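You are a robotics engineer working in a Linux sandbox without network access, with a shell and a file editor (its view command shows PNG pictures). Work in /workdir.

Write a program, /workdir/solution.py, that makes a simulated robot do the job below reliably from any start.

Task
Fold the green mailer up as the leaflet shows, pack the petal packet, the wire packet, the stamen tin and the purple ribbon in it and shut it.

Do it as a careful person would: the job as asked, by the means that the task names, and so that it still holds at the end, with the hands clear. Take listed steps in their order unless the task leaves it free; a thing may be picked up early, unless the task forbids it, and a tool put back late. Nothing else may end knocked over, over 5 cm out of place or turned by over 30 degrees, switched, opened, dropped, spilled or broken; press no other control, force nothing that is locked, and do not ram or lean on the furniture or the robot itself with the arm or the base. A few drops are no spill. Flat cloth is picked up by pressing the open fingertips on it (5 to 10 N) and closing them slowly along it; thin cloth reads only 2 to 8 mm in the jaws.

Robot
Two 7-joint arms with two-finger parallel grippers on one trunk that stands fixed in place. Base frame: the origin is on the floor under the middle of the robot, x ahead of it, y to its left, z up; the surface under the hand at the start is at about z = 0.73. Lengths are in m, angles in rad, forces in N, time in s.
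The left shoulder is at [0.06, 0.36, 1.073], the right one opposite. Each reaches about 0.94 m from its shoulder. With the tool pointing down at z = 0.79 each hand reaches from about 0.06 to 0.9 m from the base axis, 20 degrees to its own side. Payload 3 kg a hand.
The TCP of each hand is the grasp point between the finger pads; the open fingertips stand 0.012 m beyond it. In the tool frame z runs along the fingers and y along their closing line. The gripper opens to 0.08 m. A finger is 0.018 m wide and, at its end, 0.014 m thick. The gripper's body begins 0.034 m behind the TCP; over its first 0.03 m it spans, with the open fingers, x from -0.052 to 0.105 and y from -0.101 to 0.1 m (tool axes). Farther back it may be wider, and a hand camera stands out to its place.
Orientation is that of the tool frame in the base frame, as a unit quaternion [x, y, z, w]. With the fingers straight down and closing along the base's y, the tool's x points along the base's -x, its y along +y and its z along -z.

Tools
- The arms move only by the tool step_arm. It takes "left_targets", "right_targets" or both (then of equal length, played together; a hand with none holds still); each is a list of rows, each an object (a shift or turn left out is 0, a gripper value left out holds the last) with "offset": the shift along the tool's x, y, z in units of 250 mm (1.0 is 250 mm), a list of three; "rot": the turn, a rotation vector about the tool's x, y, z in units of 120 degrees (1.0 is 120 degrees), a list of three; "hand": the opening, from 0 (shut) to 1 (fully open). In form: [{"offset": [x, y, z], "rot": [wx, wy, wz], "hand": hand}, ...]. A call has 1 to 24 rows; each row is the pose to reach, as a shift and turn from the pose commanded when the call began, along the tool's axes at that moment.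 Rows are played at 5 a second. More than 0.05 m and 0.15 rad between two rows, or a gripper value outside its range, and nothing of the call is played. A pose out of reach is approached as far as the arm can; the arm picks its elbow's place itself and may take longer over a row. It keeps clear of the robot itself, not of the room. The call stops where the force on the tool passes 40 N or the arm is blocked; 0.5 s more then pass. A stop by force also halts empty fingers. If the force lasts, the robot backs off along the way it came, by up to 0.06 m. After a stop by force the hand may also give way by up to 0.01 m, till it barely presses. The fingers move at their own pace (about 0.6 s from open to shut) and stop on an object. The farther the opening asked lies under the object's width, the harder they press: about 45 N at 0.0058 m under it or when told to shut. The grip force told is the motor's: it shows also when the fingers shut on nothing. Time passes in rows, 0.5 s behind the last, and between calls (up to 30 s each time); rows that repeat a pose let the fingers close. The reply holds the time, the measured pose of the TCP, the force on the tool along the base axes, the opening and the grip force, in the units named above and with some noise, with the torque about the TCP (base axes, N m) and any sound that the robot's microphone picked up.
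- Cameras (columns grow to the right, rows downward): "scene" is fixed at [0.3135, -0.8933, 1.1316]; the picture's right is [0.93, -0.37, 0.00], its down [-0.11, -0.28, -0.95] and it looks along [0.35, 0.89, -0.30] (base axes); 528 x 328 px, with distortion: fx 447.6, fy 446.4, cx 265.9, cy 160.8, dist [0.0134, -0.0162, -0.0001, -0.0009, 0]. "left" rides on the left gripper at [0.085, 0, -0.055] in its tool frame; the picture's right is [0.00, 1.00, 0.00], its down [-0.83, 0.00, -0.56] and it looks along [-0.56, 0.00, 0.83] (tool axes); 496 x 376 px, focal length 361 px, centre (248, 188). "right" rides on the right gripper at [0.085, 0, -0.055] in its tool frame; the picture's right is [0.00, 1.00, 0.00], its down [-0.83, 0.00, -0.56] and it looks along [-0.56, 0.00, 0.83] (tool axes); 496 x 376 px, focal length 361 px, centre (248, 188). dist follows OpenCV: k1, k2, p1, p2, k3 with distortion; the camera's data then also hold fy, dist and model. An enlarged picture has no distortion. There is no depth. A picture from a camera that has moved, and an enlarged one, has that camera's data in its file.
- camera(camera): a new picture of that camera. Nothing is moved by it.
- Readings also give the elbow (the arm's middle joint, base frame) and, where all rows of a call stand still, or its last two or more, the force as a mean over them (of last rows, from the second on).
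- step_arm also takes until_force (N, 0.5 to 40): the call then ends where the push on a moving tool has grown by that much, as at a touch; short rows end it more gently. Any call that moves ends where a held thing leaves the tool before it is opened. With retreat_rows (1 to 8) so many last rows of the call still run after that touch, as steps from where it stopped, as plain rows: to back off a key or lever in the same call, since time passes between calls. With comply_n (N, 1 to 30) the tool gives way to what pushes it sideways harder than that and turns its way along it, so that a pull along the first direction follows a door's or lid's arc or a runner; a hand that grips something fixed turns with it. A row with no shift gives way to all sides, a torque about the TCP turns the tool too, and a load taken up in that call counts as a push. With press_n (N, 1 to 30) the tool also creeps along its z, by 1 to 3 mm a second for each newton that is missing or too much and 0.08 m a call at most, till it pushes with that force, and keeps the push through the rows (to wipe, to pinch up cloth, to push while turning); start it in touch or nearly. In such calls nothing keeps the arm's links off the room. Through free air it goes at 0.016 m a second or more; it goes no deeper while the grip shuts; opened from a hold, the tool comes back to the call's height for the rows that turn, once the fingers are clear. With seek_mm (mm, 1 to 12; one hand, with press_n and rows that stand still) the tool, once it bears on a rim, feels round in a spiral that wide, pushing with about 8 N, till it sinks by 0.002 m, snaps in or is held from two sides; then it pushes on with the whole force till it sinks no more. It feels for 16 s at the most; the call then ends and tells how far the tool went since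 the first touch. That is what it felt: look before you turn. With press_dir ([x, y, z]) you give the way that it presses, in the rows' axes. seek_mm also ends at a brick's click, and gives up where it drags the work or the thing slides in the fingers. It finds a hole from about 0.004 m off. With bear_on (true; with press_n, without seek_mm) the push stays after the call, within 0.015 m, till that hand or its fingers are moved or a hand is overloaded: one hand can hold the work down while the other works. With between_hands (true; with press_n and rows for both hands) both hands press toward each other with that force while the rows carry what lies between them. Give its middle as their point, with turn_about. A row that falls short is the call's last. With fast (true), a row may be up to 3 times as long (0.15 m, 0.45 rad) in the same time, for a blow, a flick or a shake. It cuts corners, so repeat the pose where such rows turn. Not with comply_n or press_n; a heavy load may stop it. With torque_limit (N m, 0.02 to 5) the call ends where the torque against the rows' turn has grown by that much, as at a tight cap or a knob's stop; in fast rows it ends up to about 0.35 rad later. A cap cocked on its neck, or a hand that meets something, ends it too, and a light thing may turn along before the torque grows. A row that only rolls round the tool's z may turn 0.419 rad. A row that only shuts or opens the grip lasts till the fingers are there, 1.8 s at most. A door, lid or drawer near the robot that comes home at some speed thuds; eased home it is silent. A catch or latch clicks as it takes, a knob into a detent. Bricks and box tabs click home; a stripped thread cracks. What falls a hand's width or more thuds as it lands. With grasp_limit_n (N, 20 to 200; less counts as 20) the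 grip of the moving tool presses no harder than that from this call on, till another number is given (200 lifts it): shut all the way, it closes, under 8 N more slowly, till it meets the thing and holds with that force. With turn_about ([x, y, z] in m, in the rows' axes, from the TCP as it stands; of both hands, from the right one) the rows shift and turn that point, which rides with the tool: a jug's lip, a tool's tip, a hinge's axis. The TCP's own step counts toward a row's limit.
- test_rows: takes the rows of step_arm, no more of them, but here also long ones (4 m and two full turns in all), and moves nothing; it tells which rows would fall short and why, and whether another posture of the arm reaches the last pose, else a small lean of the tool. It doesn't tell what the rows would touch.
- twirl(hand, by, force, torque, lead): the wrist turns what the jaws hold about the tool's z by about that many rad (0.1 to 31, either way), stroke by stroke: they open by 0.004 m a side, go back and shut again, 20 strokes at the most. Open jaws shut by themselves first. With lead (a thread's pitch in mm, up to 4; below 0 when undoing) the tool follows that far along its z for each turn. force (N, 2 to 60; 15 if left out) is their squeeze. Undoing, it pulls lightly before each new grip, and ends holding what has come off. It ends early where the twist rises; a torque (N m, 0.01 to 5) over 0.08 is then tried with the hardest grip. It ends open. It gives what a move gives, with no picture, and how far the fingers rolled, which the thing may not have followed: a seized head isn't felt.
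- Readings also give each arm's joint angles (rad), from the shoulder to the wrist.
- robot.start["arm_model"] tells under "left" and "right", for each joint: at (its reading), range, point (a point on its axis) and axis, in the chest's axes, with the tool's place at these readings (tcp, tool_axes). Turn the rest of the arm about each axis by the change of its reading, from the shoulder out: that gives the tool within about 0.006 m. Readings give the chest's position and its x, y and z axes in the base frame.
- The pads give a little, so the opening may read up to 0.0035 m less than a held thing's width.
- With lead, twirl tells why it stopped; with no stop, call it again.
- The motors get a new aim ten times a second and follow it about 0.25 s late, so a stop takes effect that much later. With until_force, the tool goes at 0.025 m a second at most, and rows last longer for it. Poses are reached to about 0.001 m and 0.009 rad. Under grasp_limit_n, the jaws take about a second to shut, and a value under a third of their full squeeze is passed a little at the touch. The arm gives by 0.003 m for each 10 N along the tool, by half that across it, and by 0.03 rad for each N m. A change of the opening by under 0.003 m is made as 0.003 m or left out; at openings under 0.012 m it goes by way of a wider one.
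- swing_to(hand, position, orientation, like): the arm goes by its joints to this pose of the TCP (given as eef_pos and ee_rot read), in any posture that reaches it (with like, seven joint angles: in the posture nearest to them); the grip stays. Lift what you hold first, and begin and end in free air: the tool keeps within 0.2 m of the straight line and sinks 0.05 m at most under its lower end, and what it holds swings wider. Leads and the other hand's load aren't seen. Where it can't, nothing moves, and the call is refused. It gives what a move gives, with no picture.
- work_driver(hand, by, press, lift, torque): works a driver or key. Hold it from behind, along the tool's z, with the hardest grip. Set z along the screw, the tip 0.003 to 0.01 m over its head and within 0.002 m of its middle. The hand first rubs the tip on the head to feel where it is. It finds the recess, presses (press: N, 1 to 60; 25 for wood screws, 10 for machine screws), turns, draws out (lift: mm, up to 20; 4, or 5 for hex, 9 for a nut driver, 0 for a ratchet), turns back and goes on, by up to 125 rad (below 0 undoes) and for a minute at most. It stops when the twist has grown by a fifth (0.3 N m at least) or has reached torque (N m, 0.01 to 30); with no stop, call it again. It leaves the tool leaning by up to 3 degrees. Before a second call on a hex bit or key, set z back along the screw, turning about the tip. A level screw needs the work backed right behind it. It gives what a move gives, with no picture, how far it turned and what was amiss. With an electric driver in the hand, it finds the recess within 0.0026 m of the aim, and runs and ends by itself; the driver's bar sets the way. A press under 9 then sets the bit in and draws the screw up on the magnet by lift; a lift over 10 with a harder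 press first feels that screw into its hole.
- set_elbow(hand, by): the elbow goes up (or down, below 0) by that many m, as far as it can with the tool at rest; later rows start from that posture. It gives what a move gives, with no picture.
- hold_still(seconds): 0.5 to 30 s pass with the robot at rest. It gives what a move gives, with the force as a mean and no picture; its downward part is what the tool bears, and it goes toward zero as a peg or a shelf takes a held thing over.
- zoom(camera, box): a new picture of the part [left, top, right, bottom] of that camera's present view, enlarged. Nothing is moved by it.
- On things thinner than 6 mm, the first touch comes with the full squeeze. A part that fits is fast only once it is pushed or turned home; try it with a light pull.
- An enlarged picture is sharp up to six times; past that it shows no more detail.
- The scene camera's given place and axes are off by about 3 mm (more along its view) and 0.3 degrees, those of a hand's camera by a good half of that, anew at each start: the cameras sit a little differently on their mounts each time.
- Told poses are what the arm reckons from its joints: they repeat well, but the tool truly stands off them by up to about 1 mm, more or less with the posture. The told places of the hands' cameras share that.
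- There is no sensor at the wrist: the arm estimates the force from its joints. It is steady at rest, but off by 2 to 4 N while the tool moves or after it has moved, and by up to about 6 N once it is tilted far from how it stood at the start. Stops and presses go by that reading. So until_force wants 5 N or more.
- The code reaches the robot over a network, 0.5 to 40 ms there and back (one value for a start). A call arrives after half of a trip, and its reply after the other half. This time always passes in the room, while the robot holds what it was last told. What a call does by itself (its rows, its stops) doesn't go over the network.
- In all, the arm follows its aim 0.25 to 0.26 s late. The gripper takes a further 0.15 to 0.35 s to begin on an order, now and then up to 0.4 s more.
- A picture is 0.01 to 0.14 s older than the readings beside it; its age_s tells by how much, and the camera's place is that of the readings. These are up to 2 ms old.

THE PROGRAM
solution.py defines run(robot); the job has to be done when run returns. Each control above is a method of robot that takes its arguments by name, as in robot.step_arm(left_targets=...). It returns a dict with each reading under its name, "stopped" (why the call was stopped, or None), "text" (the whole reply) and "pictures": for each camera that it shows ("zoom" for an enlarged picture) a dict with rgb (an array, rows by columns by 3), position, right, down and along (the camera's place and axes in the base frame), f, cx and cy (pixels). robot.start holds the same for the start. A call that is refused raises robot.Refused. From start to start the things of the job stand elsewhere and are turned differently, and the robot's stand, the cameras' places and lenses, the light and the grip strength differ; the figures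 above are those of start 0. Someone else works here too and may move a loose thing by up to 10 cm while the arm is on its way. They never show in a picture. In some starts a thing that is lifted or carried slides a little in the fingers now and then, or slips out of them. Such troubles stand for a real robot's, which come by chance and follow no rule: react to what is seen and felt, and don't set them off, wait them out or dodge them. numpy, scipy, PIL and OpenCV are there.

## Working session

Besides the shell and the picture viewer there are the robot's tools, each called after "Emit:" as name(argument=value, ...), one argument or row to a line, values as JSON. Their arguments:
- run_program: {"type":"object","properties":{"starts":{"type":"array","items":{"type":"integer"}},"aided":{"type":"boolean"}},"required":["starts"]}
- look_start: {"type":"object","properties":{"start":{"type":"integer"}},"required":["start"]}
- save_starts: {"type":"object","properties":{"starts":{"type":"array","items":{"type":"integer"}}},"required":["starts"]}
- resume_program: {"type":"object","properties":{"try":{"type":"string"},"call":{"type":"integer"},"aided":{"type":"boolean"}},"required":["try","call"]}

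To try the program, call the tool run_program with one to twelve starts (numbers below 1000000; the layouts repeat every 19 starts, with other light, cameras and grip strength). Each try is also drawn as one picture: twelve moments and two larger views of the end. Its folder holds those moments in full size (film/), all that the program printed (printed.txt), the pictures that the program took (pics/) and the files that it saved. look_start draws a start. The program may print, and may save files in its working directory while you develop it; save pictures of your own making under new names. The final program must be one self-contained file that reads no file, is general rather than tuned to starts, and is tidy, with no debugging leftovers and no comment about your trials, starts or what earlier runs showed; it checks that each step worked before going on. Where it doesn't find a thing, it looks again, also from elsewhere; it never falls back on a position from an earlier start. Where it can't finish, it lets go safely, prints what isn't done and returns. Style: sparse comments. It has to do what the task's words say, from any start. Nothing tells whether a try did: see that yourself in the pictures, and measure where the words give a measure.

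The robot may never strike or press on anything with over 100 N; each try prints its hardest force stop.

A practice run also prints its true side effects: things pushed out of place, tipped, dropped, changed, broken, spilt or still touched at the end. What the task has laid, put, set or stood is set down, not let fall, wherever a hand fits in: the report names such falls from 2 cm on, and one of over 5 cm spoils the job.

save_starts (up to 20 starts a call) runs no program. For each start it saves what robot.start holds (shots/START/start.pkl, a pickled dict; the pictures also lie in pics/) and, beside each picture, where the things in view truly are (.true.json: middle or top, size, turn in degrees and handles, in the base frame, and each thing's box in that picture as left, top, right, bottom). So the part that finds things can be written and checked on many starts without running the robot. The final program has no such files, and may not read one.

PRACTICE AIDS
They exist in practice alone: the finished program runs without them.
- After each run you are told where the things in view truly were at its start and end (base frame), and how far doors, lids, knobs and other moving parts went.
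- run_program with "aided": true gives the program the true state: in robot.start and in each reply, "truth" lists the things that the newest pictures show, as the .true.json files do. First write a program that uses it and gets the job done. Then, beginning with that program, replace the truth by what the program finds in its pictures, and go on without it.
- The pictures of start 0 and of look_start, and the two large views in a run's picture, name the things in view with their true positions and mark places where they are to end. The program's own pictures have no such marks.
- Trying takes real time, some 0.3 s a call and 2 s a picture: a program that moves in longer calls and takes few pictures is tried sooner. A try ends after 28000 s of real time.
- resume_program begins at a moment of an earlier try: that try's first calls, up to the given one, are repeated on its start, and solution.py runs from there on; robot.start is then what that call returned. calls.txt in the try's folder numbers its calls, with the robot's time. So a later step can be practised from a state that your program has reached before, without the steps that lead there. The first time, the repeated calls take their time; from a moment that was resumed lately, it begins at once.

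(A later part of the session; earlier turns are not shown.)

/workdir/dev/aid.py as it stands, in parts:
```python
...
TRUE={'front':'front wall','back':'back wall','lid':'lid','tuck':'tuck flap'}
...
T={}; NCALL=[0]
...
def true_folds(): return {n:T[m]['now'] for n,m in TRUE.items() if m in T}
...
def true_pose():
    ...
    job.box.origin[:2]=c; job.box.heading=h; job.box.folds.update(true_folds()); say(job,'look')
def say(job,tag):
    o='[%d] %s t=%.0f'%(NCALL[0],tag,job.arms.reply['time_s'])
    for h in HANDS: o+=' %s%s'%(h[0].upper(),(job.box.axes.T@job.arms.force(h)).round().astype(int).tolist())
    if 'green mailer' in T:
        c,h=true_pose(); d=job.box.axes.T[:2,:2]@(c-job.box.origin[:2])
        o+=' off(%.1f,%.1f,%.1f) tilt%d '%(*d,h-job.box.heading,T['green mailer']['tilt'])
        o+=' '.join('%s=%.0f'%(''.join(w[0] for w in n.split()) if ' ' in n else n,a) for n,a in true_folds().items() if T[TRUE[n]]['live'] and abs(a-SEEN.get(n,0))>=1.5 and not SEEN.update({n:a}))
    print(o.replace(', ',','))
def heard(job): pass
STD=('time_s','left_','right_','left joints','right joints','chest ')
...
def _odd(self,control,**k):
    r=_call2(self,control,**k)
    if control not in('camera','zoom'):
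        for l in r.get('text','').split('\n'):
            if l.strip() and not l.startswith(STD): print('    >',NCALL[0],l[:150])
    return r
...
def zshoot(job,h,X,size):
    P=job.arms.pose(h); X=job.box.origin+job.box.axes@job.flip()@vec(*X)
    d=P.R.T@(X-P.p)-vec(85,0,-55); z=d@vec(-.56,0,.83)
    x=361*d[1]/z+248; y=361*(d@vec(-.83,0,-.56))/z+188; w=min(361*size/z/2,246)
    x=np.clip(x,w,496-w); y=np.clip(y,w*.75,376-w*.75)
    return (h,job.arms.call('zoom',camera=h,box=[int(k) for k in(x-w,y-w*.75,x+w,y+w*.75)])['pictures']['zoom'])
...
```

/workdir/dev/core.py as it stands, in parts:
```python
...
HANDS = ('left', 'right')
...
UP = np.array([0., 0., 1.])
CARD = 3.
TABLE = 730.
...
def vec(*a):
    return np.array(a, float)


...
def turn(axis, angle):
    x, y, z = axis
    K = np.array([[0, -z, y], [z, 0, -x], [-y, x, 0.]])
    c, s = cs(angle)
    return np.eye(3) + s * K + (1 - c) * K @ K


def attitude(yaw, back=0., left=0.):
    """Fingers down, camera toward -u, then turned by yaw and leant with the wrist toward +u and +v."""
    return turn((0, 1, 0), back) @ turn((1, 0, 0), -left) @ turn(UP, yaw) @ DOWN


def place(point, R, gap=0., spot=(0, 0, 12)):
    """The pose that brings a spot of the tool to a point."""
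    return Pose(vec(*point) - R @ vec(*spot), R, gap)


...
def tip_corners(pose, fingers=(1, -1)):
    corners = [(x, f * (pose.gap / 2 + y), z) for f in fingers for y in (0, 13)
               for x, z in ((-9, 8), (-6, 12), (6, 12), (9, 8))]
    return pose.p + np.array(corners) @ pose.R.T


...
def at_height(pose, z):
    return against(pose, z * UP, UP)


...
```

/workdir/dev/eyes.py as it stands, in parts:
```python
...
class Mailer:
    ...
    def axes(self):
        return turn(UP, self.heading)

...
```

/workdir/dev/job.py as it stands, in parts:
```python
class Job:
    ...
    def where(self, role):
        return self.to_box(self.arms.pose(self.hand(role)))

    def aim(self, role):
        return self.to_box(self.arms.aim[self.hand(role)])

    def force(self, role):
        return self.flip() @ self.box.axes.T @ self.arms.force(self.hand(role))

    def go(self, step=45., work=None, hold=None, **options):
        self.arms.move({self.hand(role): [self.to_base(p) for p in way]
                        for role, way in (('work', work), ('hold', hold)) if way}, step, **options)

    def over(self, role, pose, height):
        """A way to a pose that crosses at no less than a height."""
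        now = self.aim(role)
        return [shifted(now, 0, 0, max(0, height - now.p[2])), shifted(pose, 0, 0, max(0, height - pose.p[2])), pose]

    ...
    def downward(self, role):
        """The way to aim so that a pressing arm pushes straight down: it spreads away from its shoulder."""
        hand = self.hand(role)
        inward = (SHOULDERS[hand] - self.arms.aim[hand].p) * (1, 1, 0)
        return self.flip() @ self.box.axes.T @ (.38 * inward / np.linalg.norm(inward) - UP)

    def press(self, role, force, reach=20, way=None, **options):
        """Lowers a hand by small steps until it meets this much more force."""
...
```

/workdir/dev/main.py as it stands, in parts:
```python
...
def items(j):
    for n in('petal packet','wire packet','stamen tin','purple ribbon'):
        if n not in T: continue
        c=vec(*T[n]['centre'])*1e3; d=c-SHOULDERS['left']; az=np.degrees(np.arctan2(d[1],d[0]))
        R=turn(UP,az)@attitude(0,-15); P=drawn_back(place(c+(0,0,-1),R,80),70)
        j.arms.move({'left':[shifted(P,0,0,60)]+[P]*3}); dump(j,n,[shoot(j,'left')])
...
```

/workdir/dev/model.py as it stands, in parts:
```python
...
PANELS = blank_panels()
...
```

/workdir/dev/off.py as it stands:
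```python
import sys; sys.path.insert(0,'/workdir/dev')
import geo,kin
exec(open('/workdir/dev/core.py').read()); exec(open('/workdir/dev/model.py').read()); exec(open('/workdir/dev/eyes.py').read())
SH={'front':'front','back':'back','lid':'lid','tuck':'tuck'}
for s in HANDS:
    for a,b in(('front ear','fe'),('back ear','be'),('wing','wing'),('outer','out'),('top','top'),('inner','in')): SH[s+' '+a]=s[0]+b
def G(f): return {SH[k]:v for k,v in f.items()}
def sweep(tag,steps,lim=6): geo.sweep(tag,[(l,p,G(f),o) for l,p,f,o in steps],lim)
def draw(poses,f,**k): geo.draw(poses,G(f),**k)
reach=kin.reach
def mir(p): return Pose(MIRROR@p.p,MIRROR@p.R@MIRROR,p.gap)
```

Emit:
run_program(
  starts=[1,3,6,10],
  aided=true,
)

```text
start 1: the program ran to its end; ended at 33 s after 24 calls; force stops 1, the hardest at 40 N; side effects: parcel is still touched; picture: runs/057_start1/film.png
truly, at the start (base frame, m): green mailer middle [0.545, -0.167, 0.731], turned -71.0 degrees; petal packet middle [0.514, 0.221, 0.745], turned 114.0 degrees; green mailer inside top [0.549, -0.166, 0.733], turned -71.0 degrees; wire packet middle [0.592, 0.255, 0.744], turned 114.0 degrees; stamen tin middle [0.571, 0.093, 0.745], turned 24.0 degrees; purple ribbon middle [0.649, 0.127, 0.745], turned -156.0 degrees; green mailer back wall middle [0.626, -0.14, 0.731], turned to -0.0 degrees (shut 90.0, open 0.0); green mailer front wall middle [0.464, -0.194, 0.731], turned to 0.0 degrees (shut 90.0, open 0.0); green mailer right outer wall middle [0.585, -0.286, 0.731], turned to -0.0 degrees (shut 90.0, open 0.0); green mailer left outer wall middle [0.506, -0.049, 0.731], turned to -0.0 degrees (shut 90.0, open 0.0); green mailer right back ear middle [0.662, -0.252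, 0.731], turned to 0.0 degrees (shut 90.0, open 0.0); green mailer left back ear middle [0.588, -0.029, 0.731], turned to 0.0 degrees (shut 90.0, open 0.0); green mailer lid middle [0.706, -0.114, 0.731], turned to -0.0 degrees (shut 90.0, open 0.0); green mailer right front ear middle [0.503, -0.305, 0.731], turned to -0.0 degrees (shut 90.0, open 0.0); green mailer left front ear middle [0.428, -0.083, 0.731], turned to -0.0 degrees (shut 90.0, open 0.0); green mailer right wall top middle [0.595, -0.317, 0.731], turned to 0.0 degrees (shut 90.0, open 0.0)
truly, at the end (base frame, m): green mailer middle [0.552, -0.167, 0.731], turned -72.0 degrees; petal packet middle [0.514, 0.221, 0.745], turned 114.0 degrees; green mailer inside top [0.556, -0.165, 0.733], turned -72.0 degrees; wire packet middle [0.592, 0.255, 0.744], turned 114.0 degrees; green mailer front wall middle [0.472, -0.193, 0.739], turned to 15.1 degrees (shut 90.0, open 0.0); green mailer left front ear middle [0.436, -0.081, 0.739], turned to 0.0 degrees (shut 90.0, open 0.0); green mailer left outer wall middle [0.513, -0.048, 0.732], turned to 0.4 degrees (shut 90.0, open 0.0); green mailer left wall top middle [0.503, -0.017, 0.732], turned to -0.0 degrees (shut 90.0, open 0.0); green mailer right front ear middle [0.509, -0.304, 0.739], turned to 0.0 degrees (shut 90.0, open 0.0); green mailer back wall middle [0.633, -0.14, 0.732], turned to 0.0 degrees (shut 90.0, open 0.0); green mailer left inner wall middle [0.493, 0.013, 0.732], turned to -0.0 degrees (shut 90.0, open 0.0); green mailer left back ear middle [0.595, -0.029, 0.732], turned to 0.1 degrees (shut 90.0, open 0.0); green mailer right outer wall middle [0.591, -0.285, 0.732], turned to 0.2 degrees (shut 90.0, open 0.0); green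 mailer right wall top middle [0.601, -0.316, 0.732], turned to -0.0 degrees (shut 90.0, open 0.0); green mailer right back ear middle [0.668, -0.252, 0.732], turned to 0.0 degrees (shut 90.0, open 0.0); green mailer right inner wall middle [0.611, -0.346, 0.732], turned to -0.0 degrees (shut 90.0, open 0.0)
truly, parts that move: green mailer back wall turns from 90 (shut) to 0 (open) degrees: -0 at the start, -0 to -0 on the way, 0 at the end; green mailer front wall turns from 90 (shut) to 0 (open) degrees: 0 at the start, 0 to 35.3 on the way, 15.1 at the end; green mailer right outer wall turns from 90 (shut) to 0 (open) degrees: -0 at the start, -0 to 0.2 on the way, 0.2 at the end; green mailer left outer wall turns from 90 (shut) to 0 (open) degrees: -0 at the start, -0 to 0.4 on the way, 0.4 at the end; green mailer right back ear turns from 90 (shut) to 0 (open) degrees: 0 at the start, 0 to 0 on the way, 0 at the end; green mailer left back ear turns from 90 (shut) to 0 (open) degrees: 0 at the start, 0 to 0.1 on the way, 0.1 at the end; green mailer lid turns from 90 (shut) to 0 (open) degrees: -0 at the start, -0 to -0 on the way, -0 at the end; green mailer right front ear turns from 90 (shut) to 0 (open) degrees: -0 at the start, -0 to -0 on the way, 0 at the end
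[5]   calib t=7 L[0,-1,-1] R[0,-2,0] off(0.0,-0.0,0.1) tilt0 
[8]   calib t=10 L[-1,-2,-1] R[1,0,1] off(-0.2,-0.2,0.1) tilt0 
[10] == calib t=10 L[-1,-2,-1] R[1,0,1] off(0.0,0.0,0.0) tilt0 
[11]   pinch_up_front t=13 L[0,-2,-2] R[0,0,0] off(0.2,0.2,0.0) tilt0 
[12]   press t=13 L[0,-2,-2] R[1,0,0] off(0.2,0.2,0.0) tilt0 
[13]   press t=14 L[-1,-1,-1] R[1,0,0] off(0.2,0.2,0.0) tilt0 
[14]   press t=15 L[1,-3,1] R[1,0,0] off(0.2,0.2,0.0) tilt0 
[15]   press t=15 L[2,-2,5] R[1,0,0] off(0.2,0.1,-0.0) tilt0 
[16]   pinch_up_front t=17 L[0,-1,-1] R[1,0,0] off(2.5,-0.4,-0.1) tilt0 
[17]   pinch_up_front t=20 L[-2,3,20] R[1,0,0] off(2.5,-0.4,-0.1) tilt0 
[18]   pinch_up_front t=25 L[-1,2,20] R[1,0,0] off(2.5,-0.4,-0.1) tilt0 
[19]   pinch_up_front t=28 L[-3,-1,23] R[1,0,0] off(2.4,-0.4,-0.1) tilt0 front=35
    > 21 stops so far: 1, the hardest at 40 N
    > 21 stopped in row 2 (left hand): the force on the tool passed its limit at 40 N (the readings are from after the stop); the commanded pose is now the mea
[21]   pinch_up_front t=33 L[0,-1,-1] R[0,-1,1] off(6.6,-1.4,-0.4) tilt0 front=15
[21] SETBACK a hand was stopped: stopped in row 2 (left hand): the force on the tool passed its limit at 40 N (the readings t=33 L[0,-1,-1] R[0,-1,1] off(6.6,-1.4,-0.4) tilt0

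start 3: the program ran to its end; ended at 129 s after 74 calls; force stops 0; side effects: none; picture: runs/057_start3/film.png
truly, at the start (base frame, m): green mailer middle [0.59, -0.29, 0.731], turned -105.0 degrees; petal packet middle [0.742, 0.116, 0.745], turned -96.0 degrees; green mailer inside top [0.594, -0.291, 0.733], turned -105.0 degrees; wire packet middle [0.657, 0.125, 0.744], turned -96.0 degrees; stamen tin middle [0.755, 0.256, 0.745], turned 174.0 degrees; purple ribbon middle [0.671, 0.264, 0.745], turned -6.0 degrees; green mailer front wall middle [0.507, -0.268, 0.731], turned to 0.0 degrees (shut 90.0, open 0.0); green mailer left outer wall middle [0.621, -0.169, 0.731], turned to -0.0 degrees (shut 90.0, open 0.0); green mailer left front ear middle [0.538, -0.155, 0.731], turned to -0.0 degrees (shut 90.0, open 0.0); green mailer back wall middle [0.673, -0.311, 0.731], turned to -0.0 degrees (shut 90.0, open 0.0); green mailer left wall top middle [0.63, -0.137, 0.731], turned to 0.0 degrees (shut 90.0, open 0.0); green mailer left back ear middle [0.701, -0.198, 0.731], turned to 0.0 degrees (shut 90.0, open 0.0); green mailer right outer wall middle [0.558, -0.411, 0.731], turned to -0.0 degrees (shut 90.0, open 0.0); green mailer right front ear middle [0.479, -0.382, 0.731], turned to -0.0 degrees (shut 90.0, open 0.0); green mailer left inner wall middle [0.638, -0.107, 0.731], turned to 0.0 degrees (shut 90.0, open 0.0); green mailer right back ear middle [0.642, -0.425, 0.731], turned to 0.0 degrees (shut 90.0, open 0.0)
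truly, at the end (base frame, m): green mailer middle [0.599, -0.291, 0.732], turned -107.0 degrees; petal packet middle [0.742, 0.116, 0.745], turned -96.0 degrees; green mailer inside top [0.603, -0.292, 0.733], turned -107.0 degrees; wire packet middle [0.657, 0.125, 0.744], turned -96.0 degrees; stamen tin middle [0.755, 0.256, 0.745], turned 174.0 degrees; purple ribbon middle [0.671, 0.264, 0.745], turned -6.0 degrees; green mailer left inner wall middle [0.656, -0.11, 0.732], turned to -0.0 degrees (shut 90.0, open 0.0); green mailer left wall top middle [0.646, -0.14, 0.732], turned to -0.0 degrees (shut 90.0, open 0.0); green mailer left outer wall middle [0.637, -0.171, 0.732], turned to 0.1 degrees (shut 90.0, open 0.0); green mailer tuck flap middle [0.803, -0.355, 0.844], turned to -0.0 degrees (shut 90.0, open 0.0); green mailer left front ear middle [0.574, -0.16, 0.759], turned to -6.5 degrees (shut 90.0, open 0.0); green mailer left back ear middle [0.71, -0.202, 0.748], turned to 0.1 degrees (shut 90.0, open 0.0); green mailer left lid wing middle [0.773, -0.234, 0.798], turned to 0.0 degrees (shut 90.0, open 0.0); green mailer lid middle [0.741, -0.335, 0.797], turned to -0.1 degrees (shut 90.0, open 0.0); green mailer front wall middle [0.542, -0.273, 0.76], turned to 82.9 degrees (shut 90.0, open 0.0); green mailer right lid wing middle [0.71, -0.436, 0.798], turned to 0.5 degrees (shut 90.0, open 0.0)
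truly, parts that move: green mailer front wall turns from 90 (shut) to 0 (open) degrees: 0 at the start, -7.4 to 143.2 on the way, 82.9 at the end; green mailer left outer wall turns from 90 (shut) to 0 (open) degrees: -0 at the start, -0 to 0.1 on the way, 0.1 at the end; green mailer left front ear turns from 90 (shut) to 0 (open) degrees: -0 at the start, -18.9 to -0 on the way, -6.5 at the end; green mailer back wall turns from 90 (shut) to 0 (open) degrees: -0 at the start, -0 to 90.7 on the way, 35.6 at the end; green mailer left wall top turns from 90 (shut) to 0 (open) degrees: 0 at the start, 0 to 0 on the way, -0 at the end; green mailer left back ear turns from 90 (shut) to 0 (open) degrees: 0 at the start, 0 to 0.1 on the way, 0.1 at the end; green mailer right outer wall turns from 90 (shut) to 0 (open) degrees: -0 at the start, -0 to 0.7 on the way, -0 at the end; green mailer right front ear turns from 90 (shut) to 0 (open) degrees: -0 at the start, -18.9 to -0 on the way, -6.5 at the end
1] off(2.5,0.3,-1.5) tilt0 
[35] == overfold_front t=58 L[0,1,0] R[1,0,-1] off(2.5,0.3,-1.5) tilt0 
[38] == snap t=62 L[-1,0,-1] R[-1,1,0] off(0.0,0.0,0.0) tilt0 
[39]   crease_back t=65 L[-1,1,0] R[-1,0,0] off(-0.0,0.2,0.1) tilt0 
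[40]   grip_front t=68 L[0,1,-1] R[-1,-1,1] off(0.1,0.2,0.0) tilt0 
[41]   grip_front t=70 L[0,1,-1] R[-1,-1,1] off(-0.3,0.2,0.1) tilt0 
[42]   pin t=70 L[-1,1,-1] R[-1,0,1] off(-0.3,-0.0,0.1) tilt0 
[43]   press t=72 L[-1,1,-1] R[1,1,5] off(-0.5,-0.0,-0.0) tilt0 
[44]   press t=73 L[-1,1,-1] R[1,0,15] off(-0.5,-0.0,-0.0) tilt0 
[45]   press t=74 L[0,0,-1] R[1,1,20] off(-0.5,-0.0,-0.0) tilt0 
[46]   crease_back t=78 L[-7,2,-2] R[4,2,17] off(69.4,0.8,-1.5) tilt91 front=-7 back=91
[48]   crease_back t=88 L[1,-1,-2] R[0,1,20] off(26.7,-0.3,-0.5) tilt52 front=29 back=52
[49]   let_up t=88 L[-1,1,0] R[0,0,-1] off(26.7,0.8,-0.5) tilt53 
[50]   crease_back t=91 L[-2,1,0] R[-1,0,0] off(30.5,0.3,0.5) tilt53 
[51]   crease_back t=93 L[-1,0,0] R[-1,0,0] off(1.6,0.6,0.5) tilt1 front=63 back=44
[52]   release_front t=94 L[-1,0,0] R[-1,0,1] off(3.8,0.3,-0.0) tilt5 front=31
[53]   release_front t=95 L[-1,0,-2] R[-1,0,-1] off(2.3,0.6,-0.4) tilt0 
[53] == crease_back t=95 L[-1,0,-2] R[-1,0,-1] off(2.3,0.6,-0.4) tilt0 
[56] == snap t=99 L[-1,1,1] R[0,-1,1] off(0.0,0.0,0.0) tilt0 
[57]   overfold_front t=101 L[0,0,0] R[1,0,0] off(-0.6,0.1,-0.5) tilt0 
[58]   overfold_front t=104 L[0,-1,0] R[0,0,0] off(-0.6,0.2,-0.4) tilt0 
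[59]   pin t=105 L[0,0,0] R[-1,0,0] off(0.8,0.3,-0.5) tilt4 front=30 back=40
[60]   press t=107 L[0,-1,0] R[0,0,9] off(-0.9,0.6,-0.4) tilt0 back=35
[61]   press t=108 L[0,-1,0] R[1,0,17] off(-0.9,0.6,-0.4) tilt0 
[62]   press t=108 L[0,-1,0] R[0,-1,20] off(-0.9,0.6,-0.4) tilt0 
[63]   overfold_front t=110 L[0,-2,1] R[0,-1,20] off(-0.9,0.6,-0.4) tilt0 
[64]   overfold_front t=113 L[-6,1,8] R[2,1,18] off(1.2,0.8,-1.5) tilt0 front=142 lfe=-13 rfe=-13
[66]   overfold_front t=121 L[-1,0,0] R[2,1,19] off(1.3,0.7,-1.5) tilt0 front=83 lfe=-6 rfe=-6
[67]   let_up t=122 L[-1,0,0] R[0,0,0] off(0.8,0.6,-1.4) tilt0 
[67] == overfold_front t=122 L[-1,0,0] R[0,0,0] off(0.8,0.6,-1.4) tilt0 
[70] == snap t=126 L[-1,2,0] R[0,1,0] off(0.0,0.0,0.0) tilt0 
    > 71 right hand out of reach, approached as far as the arm can: row 11 (row 11: the arm is stretched; short by 0.029 m and 0.105 rad)
[71]   overfold_back t=129 L[-1,1,0] R[0,0,1] off(0.0,-0.1,0.1) tilt0 
[71] SETBACK the right hand fell short t=129 L[-1,1,0] R[0,0,1] off(0.0,-0.1,0.1) tilt0

start 6: the program ran to its end; ended at 74 s after 44 calls; force stops 0; side effects: none; picture: runs/057_start6/film.png
truly, at the start (base frame, m): green mailer middle [0.364, -0.179, 0.731], turned -81.0 degrees; petal packet middle [0.659, 0.26, 0.745], turned -79.0 degrees; green mailer inside top [0.368, -0.178, 0.733], turned -81.0 degrees; wire packet middle [0.576, 0.243, 0.744], turned -79.0 degrees; stamen tin middle [0.631, 0.398, 0.745], turned -169.0 degrees; purple ribbon middle [0.548, 0.381, 0.745], turned 11.0 degrees; parts board middle [0.608, 0.311, 0.733], turned -169.0 degrees; green mailer left back ear middle [0.428, -0.049, 0.731], turned to 0.0 degrees (shut 90.0, open 0.0); green mailer left outer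 wall middle [0.344, -0.056, 0.731], turned to -0.0 degrees (shut 90.0, open 0.0); green mailer left wall top middle [0.338, -0.024, 0.731], turned to 0.0 degrees (shut 90.0, open 0.0); green mailer left inner wall middle [0.333, 0.008, 0.731], turned to 0.0 degrees (shut 90.0, open 0.0); green mailer left lid wing middle [0.515, -0.046, 0.731], turned to 0.0 degrees (shut 90.0, open 0.0); green mailer back wall middle [0.449, -0.165, 0.731], turned to -0.0 degrees (shut 90.0, open 0.0); green mailer left front ear middle [0.262, -0.077, 0.731], turned to -0.0 degrees (shut 90.0, open 0.0); green mailer lid middle [0.531, -0.151, 0.731], turned to -0.0 degrees (shut 90.0, open 0.0); green mailer front wall middle [0.28, -0.193, 0.731], turned to 0.0 degrees (shut 90.0, open 0.0)
truly, at the end (base frame, m): green mailer middle [0.368, -0.177, 0.732], turned -82.0 degrees; petal packet middle [0.659, 0.26, 0.745], turned -79.0 degrees; green mailer inside top [0.372, -0.176, 0.733], turned -82.0 degrees; wire packet middle [0.576, 0.243, 0.744], turned -79.0 degrees; stamen tin middle [0.631, 0.398, 0.745], turned -169.0 degrees; purple ribbon middle [0.548, 0.381, 0.745], turned 11.0 degrees; green mailer left front ear middle [0.269, -0.073, 0.739], turned to 0.0 degrees (shut 90.0, open 0.0); green mailer front wall middle [0.285, -0.189, 0.739], turned to 14.7 degrees (shut 90.0, open 0.0); green mailer back wall middle [0.453, -0.164, 0.732], turned to 0.0 degrees (shut 90.0, open 0.0); green mailer right back ear middle [0.468, -0.281, 0.732], turned to 0.0 degrees (shut 90.0, open 0.0); green mailer left outer wall middle [0.35, -0.053, 0.732], turned to 0.4 degrees (shut 90.0, open 0.0); green mailer right lid wing middle [0.552, -0.257, 0.732], turned to -0.0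 degrees (shut 90.0, open 0.0); green mailer left wall top middle [0.345, -0.021, 0.732], turned to -0.0 degrees (shut 90.0, open 0.0); green mailer lid middle [0.536, -0.152, 0.732], turned to -0.0 degrees (shut 90.0, open 0.0); green mailer right outer wall middle [0.386, -0.3, 0.732], turned to -0.0 degrees (shut 90.0, open 0.0); green mailer left inner wall middle [0.341, 0.01, 0.732], turned to -0.0 degrees (shut 90.0, open 0.0)
truly, parts that move: green mailer left back ear turns from 90 (shut) to 0 (open) degrees: 0 at the start, 0 to 0 on the way, 0 at the end; green mailer left outer wall turns from 90 (shut) to 0 (open) degrees: -0 at the start, -0 to 0.5 on the way, 0.4 at the end; green mailer left wall top turns from 90 (shut) to 0 (open) degrees: 0 at the start, 0 to 0 on the way, -0 at the end; green mailer left inner wall turns from 90 (shut) to 0 (open) degrees: 0 at the start, 0 to 0 on the way, -0 at the end; green mailer left lid wing turns from 90 (shut) to 0 (open) degrees: 0 at the start, 0 to 0 on the way, 0 at the end; green mailer back wall turns from 90 (shut) to 0 (open) degrees: -0 at the start, -0 to -0 on the way, 0 at the end; green mailer left front ear turns from 90 (shut) to 0 (open) degrees: -0 at the start, -0 to -0 on the way, 0 at the end; green mailer lid turns from 90 (shut) to 0 (open) degrees: -0 at the start, -0 to -0 on the way, -0 at the end
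[5]   calib t=7 L[1,0,-1] R[0,0,0] off(0.0,-0.1,0.1) tilt0 
[8]   calib t=10 L[0,-1,0] R[0,-1,1] off(0.1,0.2,0.1) tilt0 
[10] == calib t=10 L[0,-1,0] R[0,-1,1] off(0.0,0.0,0.0) tilt0 
[11]   pinch_up_front t=13 L[0,0,1] R[1,-1,0] off(-0.1,-0.1,-0.1) tilt0 
[12]   press t=13 L[0,0,1] R[1,-1,0] off(-0.1,-0.1,-0.1) tilt0 
[13]   press t=14 L[0,0,1] R[1,-1,0] off(-0.1,-0.1,-0.1) tilt0 
[14]   press t=15 L[0,0,3] R[1,-1,0] off(-0.1,-0.1,-0.1) tilt0 
[15]   press t=16 L[0,-2,5] R[0,-1,0] off(-0.1,-0.1,-0.1) tilt0 
[16]   press t=16 L[0,0,9] R[1,-1,0] off(-0.1,-0.1,-0.1) tilt0 
[17]   pinch_up_front t=18 L[-2,0,0] R[1,-1,0] off(1.6,-1.1,-0.1) tilt0 
[18]   pinch_up_front t=21 L[-4,1,22] R[1,-1,0] off(1.8,-1.0,-0.0) tilt0 
[19]   pinch_up_front t=26 L[-1,-1,22] R[1,-1,0] off(1.8,-1.0,-0.0) tilt0 
[20]   pinch_up_front t=29 L[-6,-1,29] R[0,-1,0] off(1.7,-1.0,-0.0) tilt0 front=35
[22]   pinch_up_front t=34 L[0,0,-1] R[0,0,1] off(2.7,1.1,-0.3) tilt0 front=14
[22] == pinch_up_front t=34 L[0,0,-1] R[0,0,1] off(2.7,1.1,-0.3) tilt0 
[25] == snap t=37 L[0,-2,0] R[1,0,1] off(0.0,0.0,0.0) tilt0 
[26]   overfold_front t=40 L[0,-1,0] R[2,0,1] off(0.1,0.1,0.0) tilt0 
[27]   overfold_front t=44 L[1,0,0] R[1,1,1] off(0.2,0.1,-0.0) tilt0 
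[28]   pin t=45 L[1,0,0] R[1,0,0] off(0.2,0.1,-0.0) tilt0 
[29]   press t=46 L[1,0,0] R[3,2,15] off(0.0,0.2,-0.1) tilt0 
[30]   press t=47 L[1,0,0] R[2,1,18] off(0.0,0.2,-0.1) tilt0 
    > 31 left hand out of reach, approached as far as the arm can: row 2 (row 2: the arm would meet the robot's body; short by 0.007 m and 0.0 rad)
[31]   overfold_front t=48 L[-1,-1,0] R[2,1,18] off(0.0,0.2,-0.1) tilt0 
[32]   overfold_front t=52 L[0,0,0] R[3,1,19] off(1.4,0.3,-0.9) tilt0 
[34]   overfold_front t=60 L[1,0,-1] R[2,0,19] off(1.5,0.2,-0.9) tilt0 
[35]   let_up t=60 L[1,0,-1] R[1,0,0] off(1.2,0.1,-0.8) tilt0 
[35] == overfold_front t=60 L[1,0,-1] R[1,0,0] off(1.2,0.1,-0.8) tilt0 
[38] == snap t=65 L[-1,-1,0] R[0,-1,0] off(0.0,0.0,0.0) tilt0 
[39]   crease_back t=68 L[0,-1,-1] R[1,1,1] off(-0.0,0.1,0.0) tilt0 
[40]   grip_front t=72 L[0,-1,1] R[2,1,0] off(-0.0,0.0,0.1) tilt0 
[41]   grip_front t=74 L[0,-2,0] R[3,1,1] off(-0.0,0.0,0.1) tilt0 
[41] SETBACK the front wall is not in the jaws t=74 L[0,-2,0] R[3,1,1] off(-0.0,0.0,0.1) tilt0

start 10: the program ran to its end; ended at 51 s after 34 calls; force stops 0; side effects: parcel is still touched; parcel right side is still touched; picture: runs/057_start10/film.png
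truly, at the start (base frame, m): green mailer middle [0.482, -0.216, 0.731], turned -56.0 degrees; petal packet middle [0.577, 0.074, 0.745], turned 171.0 degrees; green mailer inside top [0.485, -0.214, 0.733], turned -56.0 degrees; wire packet middle [0.59, 0.158, 0.744], turned 171.0 degrees; stamen tin middle [0.716, 0.052, 0.745], turned 81.0 degrees; purple ribbon middle [0.729, 0.136, 0.745], turned -99.0 degrees; green mailer right outer wall middle [0.551, -0.32, 0.731], turned to -0.0 degrees (shut 90.0, open 0.0); parts board middle [0.643, 0.104, 0.733], turned 81.0 degrees; green mailer right front ear middle [0.477, -0.36, 0.731], turned to -0.0 degrees (shut 90.0, open 0.0); green mailer right wall top middle [0.569, -0.347, 0.731], turned to 0.0 degrees (shut 90.0, open 0.0); green mailer right inner wall middle [0.587, -0.373, 0.731], turned to 0.0 degrees (shut 90.0, open 0.0); green mailer front wall middle [0.411, -0.263, 0.731], turned to 0.0 degrees (shut 90.0, open 0.0); green mailer right back ear middle [0.617, -0.267, 0.731], turned to 0.0 degrees (shut 90.0, open 0.0); green mailer back wall middle [0.553, -0.168, 0.731], turned to -0.0 degrees (shut 90.0, open 0.0); green mailer left lid wing middle [0.565, -0.033, 0.731], turned to 0.0 degrees (shut 90.0, open 0.0); green mailer right lid wing middle [0.682, -0.209, 0.731], turned to 0.0 degrees (shut 90.0, open 0.0)
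truly, at the end (base frame, m): green mailer middle [0.483, -0.213, 0.731], turned -57.0 degrees; petal packet middle [0.577, 0.074, 0.745], turned 171.0 degrees; green mailer inside top [0.487, -0.21, 0.733], turned -57.0 degrees; wire packet middle [0.59, 0.158, 0.744], turned 171.0 degrees; stamen tin middle [0.716, 0.052, 0.745], turned 81.0 degrees; purple ribbon middle [0.729, 0.136, 0.745], turned -99.0 degrees; green mailer right outer wall middle [0.552, -0.317, 0.731], turned to 0.0 degrees (shut 90.0, open 0.0); green mailer left front ear middle [0.349, -0.161, 0.732], turned to 0.0 degrees (shut 90.0, open 0.0); green mailer back wall middle [0.555, -0.166, 0.731], turned to 0.0 degrees (shut 90.0, open 0.0); green mailer right back ear middle [0.618, -0.264, 0.732], turned to 0.0 degrees (shut 90.0, open 0.0); green mailer front wall middle [0.412, -0.259, 0.732], turned to 0.0 degrees (shut 90.0, open 0.0); green mailer right front ear middle [0.478, -0.357, 0.731], turned to 0.0 degrees (shut 90.0, open 0.0); green mailer right inner wall middle [0.587, -0.371, 0.732], turned to 0.0 degrees (shut 90.0, open 0.0); green mailer left outer wall middle [0.415, -0.108, 0.732], turned to 0.1 degrees (shut 90.0, open 0.0); green mailer right lid wing middle [0.684, -0.207, 0.732], turned to 0.0 degrees (shut 90.0, open 0.0); green mailer lid middle [0.625, -0.12, 0.732], turned to 0.0 degrees (shut 90.0, open 0.0)
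truly, parts that move: green mailer right outer wall turns from 90 (shut) to 0 (open) degrees: -0 at the start, -0 to -0 on the way, 0 at the end; green mailer right front ear turns from 90 (shut) to 0 (open) degrees: -0 at the start, -0 to -0 on the way, 0 at the end; green mailer right wall top turns from 90 (shut) to 0 (open) degrees: 0 at the start, 0 to 0 on the way, 0 at the end; green mailer right inner wall turns from 90 (shut) to 0 (open) degrees: 0 at the start, 0 to 0 on the way, 0 at the end; green mailer front wall turns from 90 (shut) to 0 (open) degrees: 0 at the start, 0 to 0.1 on the way, 0 at the end; green mailer right back ear turns from 90 (shut) to 0 (open) degrees: 0 at the start, 0 to 0 on the way, 0 at the end; green mailer back wall turns from 90 (shut) to 0 (open) degrees: -0 at the start, -0 to -0 on the way, 0 at the end; green mailer left lid wing turns from 90 (shut) to 0 (open) degrees: 0 at the start, 0 to 0 on the way, 0 at the end
[5]   calib t=7 L[0,-2,2] R[-1,1,-1] off(-0.1,0.1,0.1) tilt0 
[8]   calib t=10 L[0,1,2] R[2,1,0] off(-0.2,-0.0,0.0) tilt0 
[10] == calib t=10 L[0,1,2] R[2,1,0] off(0.0,0.0,0.0) tilt0 
[11]   pinch_up_front t=13 L[1,-1,2] R[-1,1,1] off(0.1,0.0,0.1) tilt0 
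[12]   press t=14 L[0,-2,1] R[-1,1,1] off(0.1,0.0,0.1) tilt0 
[13]   press t=14 L[1,-2,2] R[-1,1,1] off(0.1,0.0,0.1) tilt0 
[14]   press t=15 L[0,-2,4] R[-1,1,1] off(0.1,0.0,0.1) tilt0 
[15]   press t=16 L[0,-2,7] R[-1,1,1] off(0.1,0.0,0.1) tilt0 
[16]   pinch_up_front t=18 L[0,-1,0] R[-1,1,1] off(3.4,-0.4,-0.1) tilt0 
[17]   pinch_up_front t=20 L[1,1,19] R[-1,1,1] off(3.4,-0.4,-0.1) tilt0 
[18]   pinch_up_front t=26 L[0,2,18] R[-1,1,1] off(3.2,-0.3,-0.0) tilt0 
[19]   pinch_up_front t=29 L[-1,-1,22] R[0,0,2] off(2.2,-0.2,-0.1) tilt0 
[21]   pinch_up_front t=34 L[1,-1,1] R[1,0,2] off(3.2,1.9,-0.4) tilt0 
[21] == pinch_up_front t=34 L[1,-1,1] R[1,0,2] off(3.2,1.9,-0.4) tilt0 
[24] == snap t=37 L[1,-1,2] R[0,-1,1] off(0.0,0.0,0.0) tilt0 
[25]   overfold_front t=40 L[0,0,1] R[1,1,0] off(-0.0,-0.0,-0.0) tilt0 
[26]   overfold_front t=44 L[-1,-1,2] R[3,-3,1] off(-0.1,0.0,0.0) tilt0 
[27]   pin t=45 L[-1,-1,2] R[0,0,1] off(-0.1,0.0,0.0) tilt0 
[28]   press t=47 L[-1,0,2] R[0,0,11] off(-0.1,0.0,0.0) tilt0 
[29]   press t=48 L[-1,0,2] R[-1,0,19] off(-0.1,0.0,0.0) tilt0 
[30]   overfold_front t=48 L[0,1,3] R[0,0,19] off(-0.1,0.0,0.0) tilt0 
    > 31 left hand out of reach, approached as far as the arm can: row 10 (row 10: the arm would meet the other arm; short by 0.009 m and 0.0 rad)
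[31]   overfold_front t=51 L[0,-1,0] R[-1,0,18] off(-0.1,-0.0,0.0) tilt0 
[31] SETBACK the left hand fell short t=51 L[0,-1,0] R[-1,0,18] off(-0.1,-0.0,0.0) tilt0
```

```bash
cd /workdir; cat > /tmp/l1.py <<'E'
exec(open('/workdir/dev/off.py').read())
import json
L=json.load(open('/workdir/dev/leaflets.json')); P=json.load(open('/workdir/dev/poses.json'))
allp=np.vstack([p.outline for p in PANELS.values()])
for i,(x,y,h) in enumerate(P):
    Q=allp@turn(UP,h)[:2,:2].T+(x*1e3,y*1e3)
    l=L[i] if type(L)==list else L.get(str(i))
    print(i,round(x*1e3),round(y*1e3),round(h),'x %d..%d y %d..%d'%(Q[:,0].min(),Q[:,0].max(),Q[:,1].min(),Q[:,1].max()),np.round(l).astype(int).tolist() if l is not None else None)
E
python3 /tmp/l1.py; grep -v "^\[.*press\b" runs/057_start3/printed.txt | sed -n 4,24p | cut -c1-150
```

```text
0 522 -161 3 x 402..800 y -380..58 [850, -269, -10]
1 545 -167 18 x 402..826 y -389..54 [868, -231, -1]
2 447 -167 -30 x 291..718 y -382..46 [775, -184, 0]
3 590 -290 -15 x 452..871 y -512..-67 [940, -260, -5]
4 555 -101 -8 x 427..836 y -322..121 [874, -135, 0]
5 388 -149 -17 x 246..669 y -370..73 [697, -85, 8]
6 364 -179 9 x 235..646 y -401..43 [731, -52, -18]
7 493 -231 -20 x 348..773 y -452..-9 [831, -237, 17]
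8 517 -173 -14 x 380..798 y -395..49 [863, -156, -12]
9 544 -238 7 x 418..824 y -459..-16 [907, -171, 2]
10 482 -216 34 x 319..747 y -424..6 [851, -148, 0]
11 581 -259 -35 x 415..844 y -483..-51 [919, -137, 2]
12 411 -261 -19 x 268..691 y -482..-39 [790, -185, 2]
13 420 -120 0 x 304..696 y -337..96 [747, 3, 0]
14 395 -201 15 x 256..676 y -423..21 [750, -352, -11]
15 496 -225 16 x 356..777 y -447..-2 [879, -170, -2]
16 536 -187 4 x 415..815 y -407..32 [883, -330, -14]
17 511 -173 -18 x 369..792 y -395..49 [896, -173, 9]
18 428 -243 25 x 276..704 y -460..-25 [789, -185, -9]
[11]   pinch_up_front t=13 L[0,0,0] R[-1,0,0] off(-0.0,-0.0,-0.1) tilt0 
[16]   pinch_up_front t=18 L[0,0,0] R[0,0,1] off(1.9,0.2,0.2) tilt0 
[17]   pinch_up_front t=21 L[0,0,0] R[-3,0,26] off(2.1,0.2,0.2) tilt0 
[18]   pinch_up_front t=23 L[0,0,0] R[-4,0,26] off(2.1,0.2,0.2) tilt0 
[19]   pinch_up_front t=26 L[0,0,0] R[-7,3,26] off(2.2,0.3,0.2) tilt0 front=34
[21]   pinch_up_front t=31 L[0,1,0] R[-1,0,-1] off(2.9,0.2,0.2) tilt0 front=14
[21] == pinch_up_front t=31 L[0,1,0] R[-1,0,-1] off(2.9,0.2,0.2) tilt0 
[24] == snap t=34 L[-1,0,-1] R[1,-1,1] off(0.0,0.0,0.0) tilt0 
[25]   overfold_front t=37 L[0,1,0] R[0,0,1] off(-0.2,-0.0,0.0) tilt0 
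[26]   overfold_front t=41 L[0,1,-1] R[0,0,0] off(-0.2,-0.0,0.1) tilt0 
[27]   pin t=42 L[0,1,-1] R[0,1,0] off(-0.2,-0.0,0.1) tilt0 
[31]   overfold_front t=46 L[0,0,0] R[-2,0,19] off(-0.2,-0.0,0.1) tilt0 
[32]   overfold_front t=50 L[-8,3,10] R[1,0,18] off(2.7,0.2,-1.6) tilt0 front=141 lfe=-11 rfe=-11
[34]   overfold_front t=58 L[0,1,0] R[1,0,17] off(2.6,0.3,-1.5) tilt0 front=82 lfe=-4 rfe=-4
[35]   let_up t=58 L[0,1,0] R[1,0,-1] off(2.5,0.3,-1.5) tilt0 
[35] == overfold_front t=58 L[0,1,0] R[1,0,-1] off(2.5,0.3,-1.5) tilt0 
[38] == snap t=62 L[-1,0,-1] R[-1,1,0] off(0.0,0.0,0.0) tilt0 
[39]   crease_back t=65 L[-1,1,0] R[-1,0,0] off(-0.0,0.2,0.1) tilt0 
[40]   grip_front t=68 L[0,1,-1] R[-1,-1,1] off(0.1,0.2,0.0) tilt0 
[41]   grip_front t=70 L[0,1,-1] R[-1,-1,1] off(-0.3,0.2,0.1) tilt0 
[42]   pin t=70 L[-1,1,-1] R[-1,0,1] off(-0.3,-0.0,0.1) tilt0 
```

View /workdir/runs/057_start6/film.png

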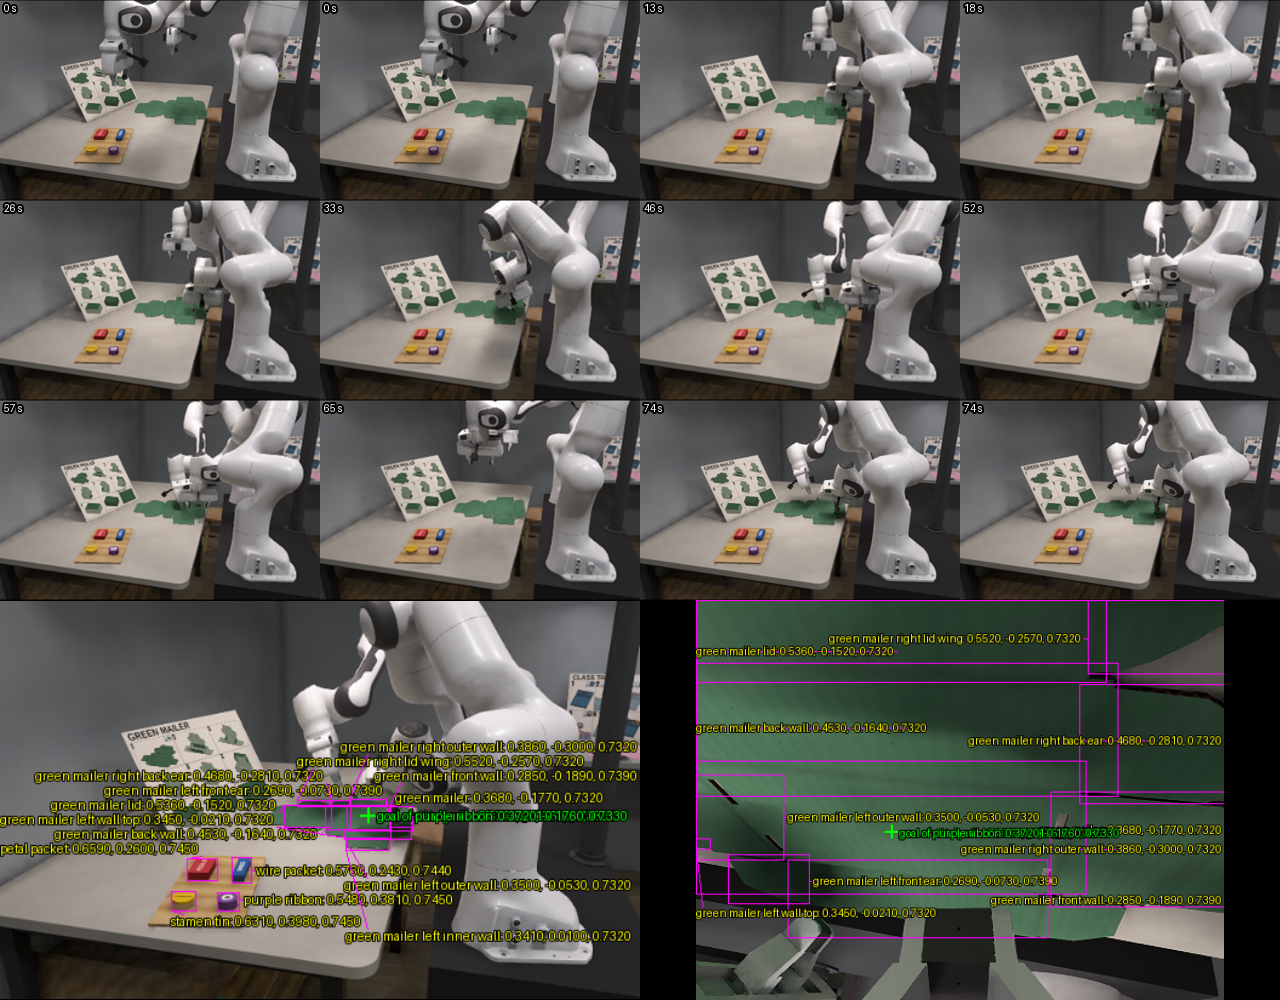

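```bash
cd /workdir; ls runs/057_start10; head -c 1500 runs/057_start10/calls.txt; echo; grep -n "pinch" -A30 dev/job.py | sed -n 1,5p; grep "stopped in" runs/057_start1/printed.txt
```

```text
calls.txt
film
film.png
pics
printed.txt
snap01.pkl
snap02.pkl
solution.py
1 0.0 s camera
2 3.4 s step_arm
3 3.4 s camera
4 3.4 s camera
5 6.8 s step_arm
6 6.8 s camera
7 6.8 s camera
8 10.2 s step_arm
9 10.2 s camera
10 10.2 s camera
11 12.8 s step_arm
12 13.5 s step_arm
13 14.4 s step_arm
14 15.1 s step_arm
15 15.9 s step_arm
16 17.8 s step_arm
17 20.3 s step_arm
18 25.9 s step_arm
19 28.8 s step_arm
20 32.3 s hold_still
21 33.9 s step_arm
22 36.8 s step_arm
23 36.8 s camera
24 36.8 s camera
25 40.1 s step_arm
26 44.3 s step_arm
27 45.3 s step_arm
28 46.7 s step_arm
29 47.6 s step_arm
30 48.5 s step_arm
31 51.1 s step_arm
32 51.1 s camera
33 51.1 s camera
34 51.2 s camera

84:    def pinch_up_front(self):
85-        """One finger pins the floor, the other grips the front edge, and the hand rolls back on its heel."""
86-        self.side = 'left' if np.linalg.norm((self.box.origin - SHOULDERS['left'])[:2]) < 740 else 'right'
87-        gap, v = 65, -40
88-
    > 21 stopped in row 2 (left hand): the force on the tool passed its limit at 40 N (the readings are from after the stop); the commanded pose is now the mea
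[21] SETBACK a hand was stopped: stopped in row 2 (left hand): the force on the tool passed its limit at 40 N (the readings t=33 L[0,-1,-1] R[0,-1,1] off(6.6,-1.4,-0.4) tilt0 
```

```bash
cd /workdir; python3 - <<'E'
s=open('dev/aid.py').read()
a=s.index('def say(job,tag):'); b=s.index('def heard')
s=s[:a]+'''def log(o,show=False):
    open('log.txt','a').write(o+'\\n')
    if show or VERBOSE: print(o)
VERBOSE=False
def say(job,tag):
    r=job.arms.reply; o='[%d] %s t=%.0f'%(NCALL[0],tag,r['time_s'])
    for h in HANDS:
        if job.arms.aim[h].p[2]<TABLE+240:
            o+=' %s%s'%(h[0].upper(),(job.box.axes.T@job.arms.force(h)).round().astype(int).tolist())
            if r[h+'_finger_force']>2: o+='w%.1f/%dN'%(r[h+'_gripper_width']*1e3,r[h+'_finger_force'])
    if 'green mailer' in T:
        c,h=true_pose(); d=job.box.axes.T[:2,:2]@(c-job.box.origin[:2])
        o+=' off(%.1f,%.1f,%.1f)%s '%(*d,h-job.box.heading,' tilt%d'%T['green mailer']['tilt'] if T['green mailer']['tilt'] else '')
        o+=' '.join('%s=%.0f'%(''.join(w[0] for w in n.split()) if ' ' in n else n,a) for n,a in true_folds().items() if T[TRUE[n]]['live'] and abs(a-SEEN.get(n,0))>=1.5 and not SEEN.update({n:a}))
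    log(o.replace(', ',','),tag.startswith('SETBACK'))
'''+s[b:]
s=s.replace("print('    >',NCALL[0],l[:150])","log('    > %d %s'%(NCALL[0],l[:190]))")
open('dev/aid.py','w').write(s)
E
cat > dev/x5.py <<'E'
VERBOSE=True
def pz(j,tag):
    w=j.where('work'); c=tip_corners(w,(1,)); d=tip_corners(w,(-1,))
    log('   %s front tip u %.1f z %.1f rear u %.1f z %.1f gap %.1f ff %.1f'%(tag,c[:,0].max(),c[:,2].min(),d[:,0].min(),d[:,2].min(),w.gap,j.arms.reply[j.side+'_finger_force']))
    zshoot(j,j.side,(-114,-40,3),50)
def pinch(self):
        self.side = 'left'
        gap, v = 65, -40
        def before_edge(u, z):
            return at_height(place((u, v, 0), attitude(90, -2.4), gap, (0, gap / 2, 12)), z)
        self.go(work=self.over('work', before_edge(-121, 25), 120) + [before_edge(-121, 4)])
        self.press('work', 5, 10)
        level = tip_corners(self.where('work'), (-1,))[:, 2].min() - CARD; pz(self,'level %.1f'%level)
        self.go(2., work=[before_edge(-119, level + .6), before_edge(-112.5, level + .6)]); pz(self,'edge')
        way = self.downward('work')
        def rolled(angle, squeeze):
            heel = vec(gap - 99.5, v, level) + (9 + .1 * angle) * way
            return place(heel, attitude(90, angle), gap - squeeze, (0, -gap / 2 - 13, 12))
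        self.go(1.3, work=[rolled(-.5, 0)]); pz(self,'pressed')
        self.go(work=[rolled(-.5, 5)], grasp_limit_n=20); pz(self,'pinched')
        self.go(work=[rolled(a, 5 + .12 * a) for a in (1, 2.5)]); pz(self,'2.5')
        self.go(work=[rolled(a, 5 + .12 * a) for a in (4, 6)]); pz(self,'6')
E
dev/b "pinch" dev/x5.py
```

```text
(no output)
```

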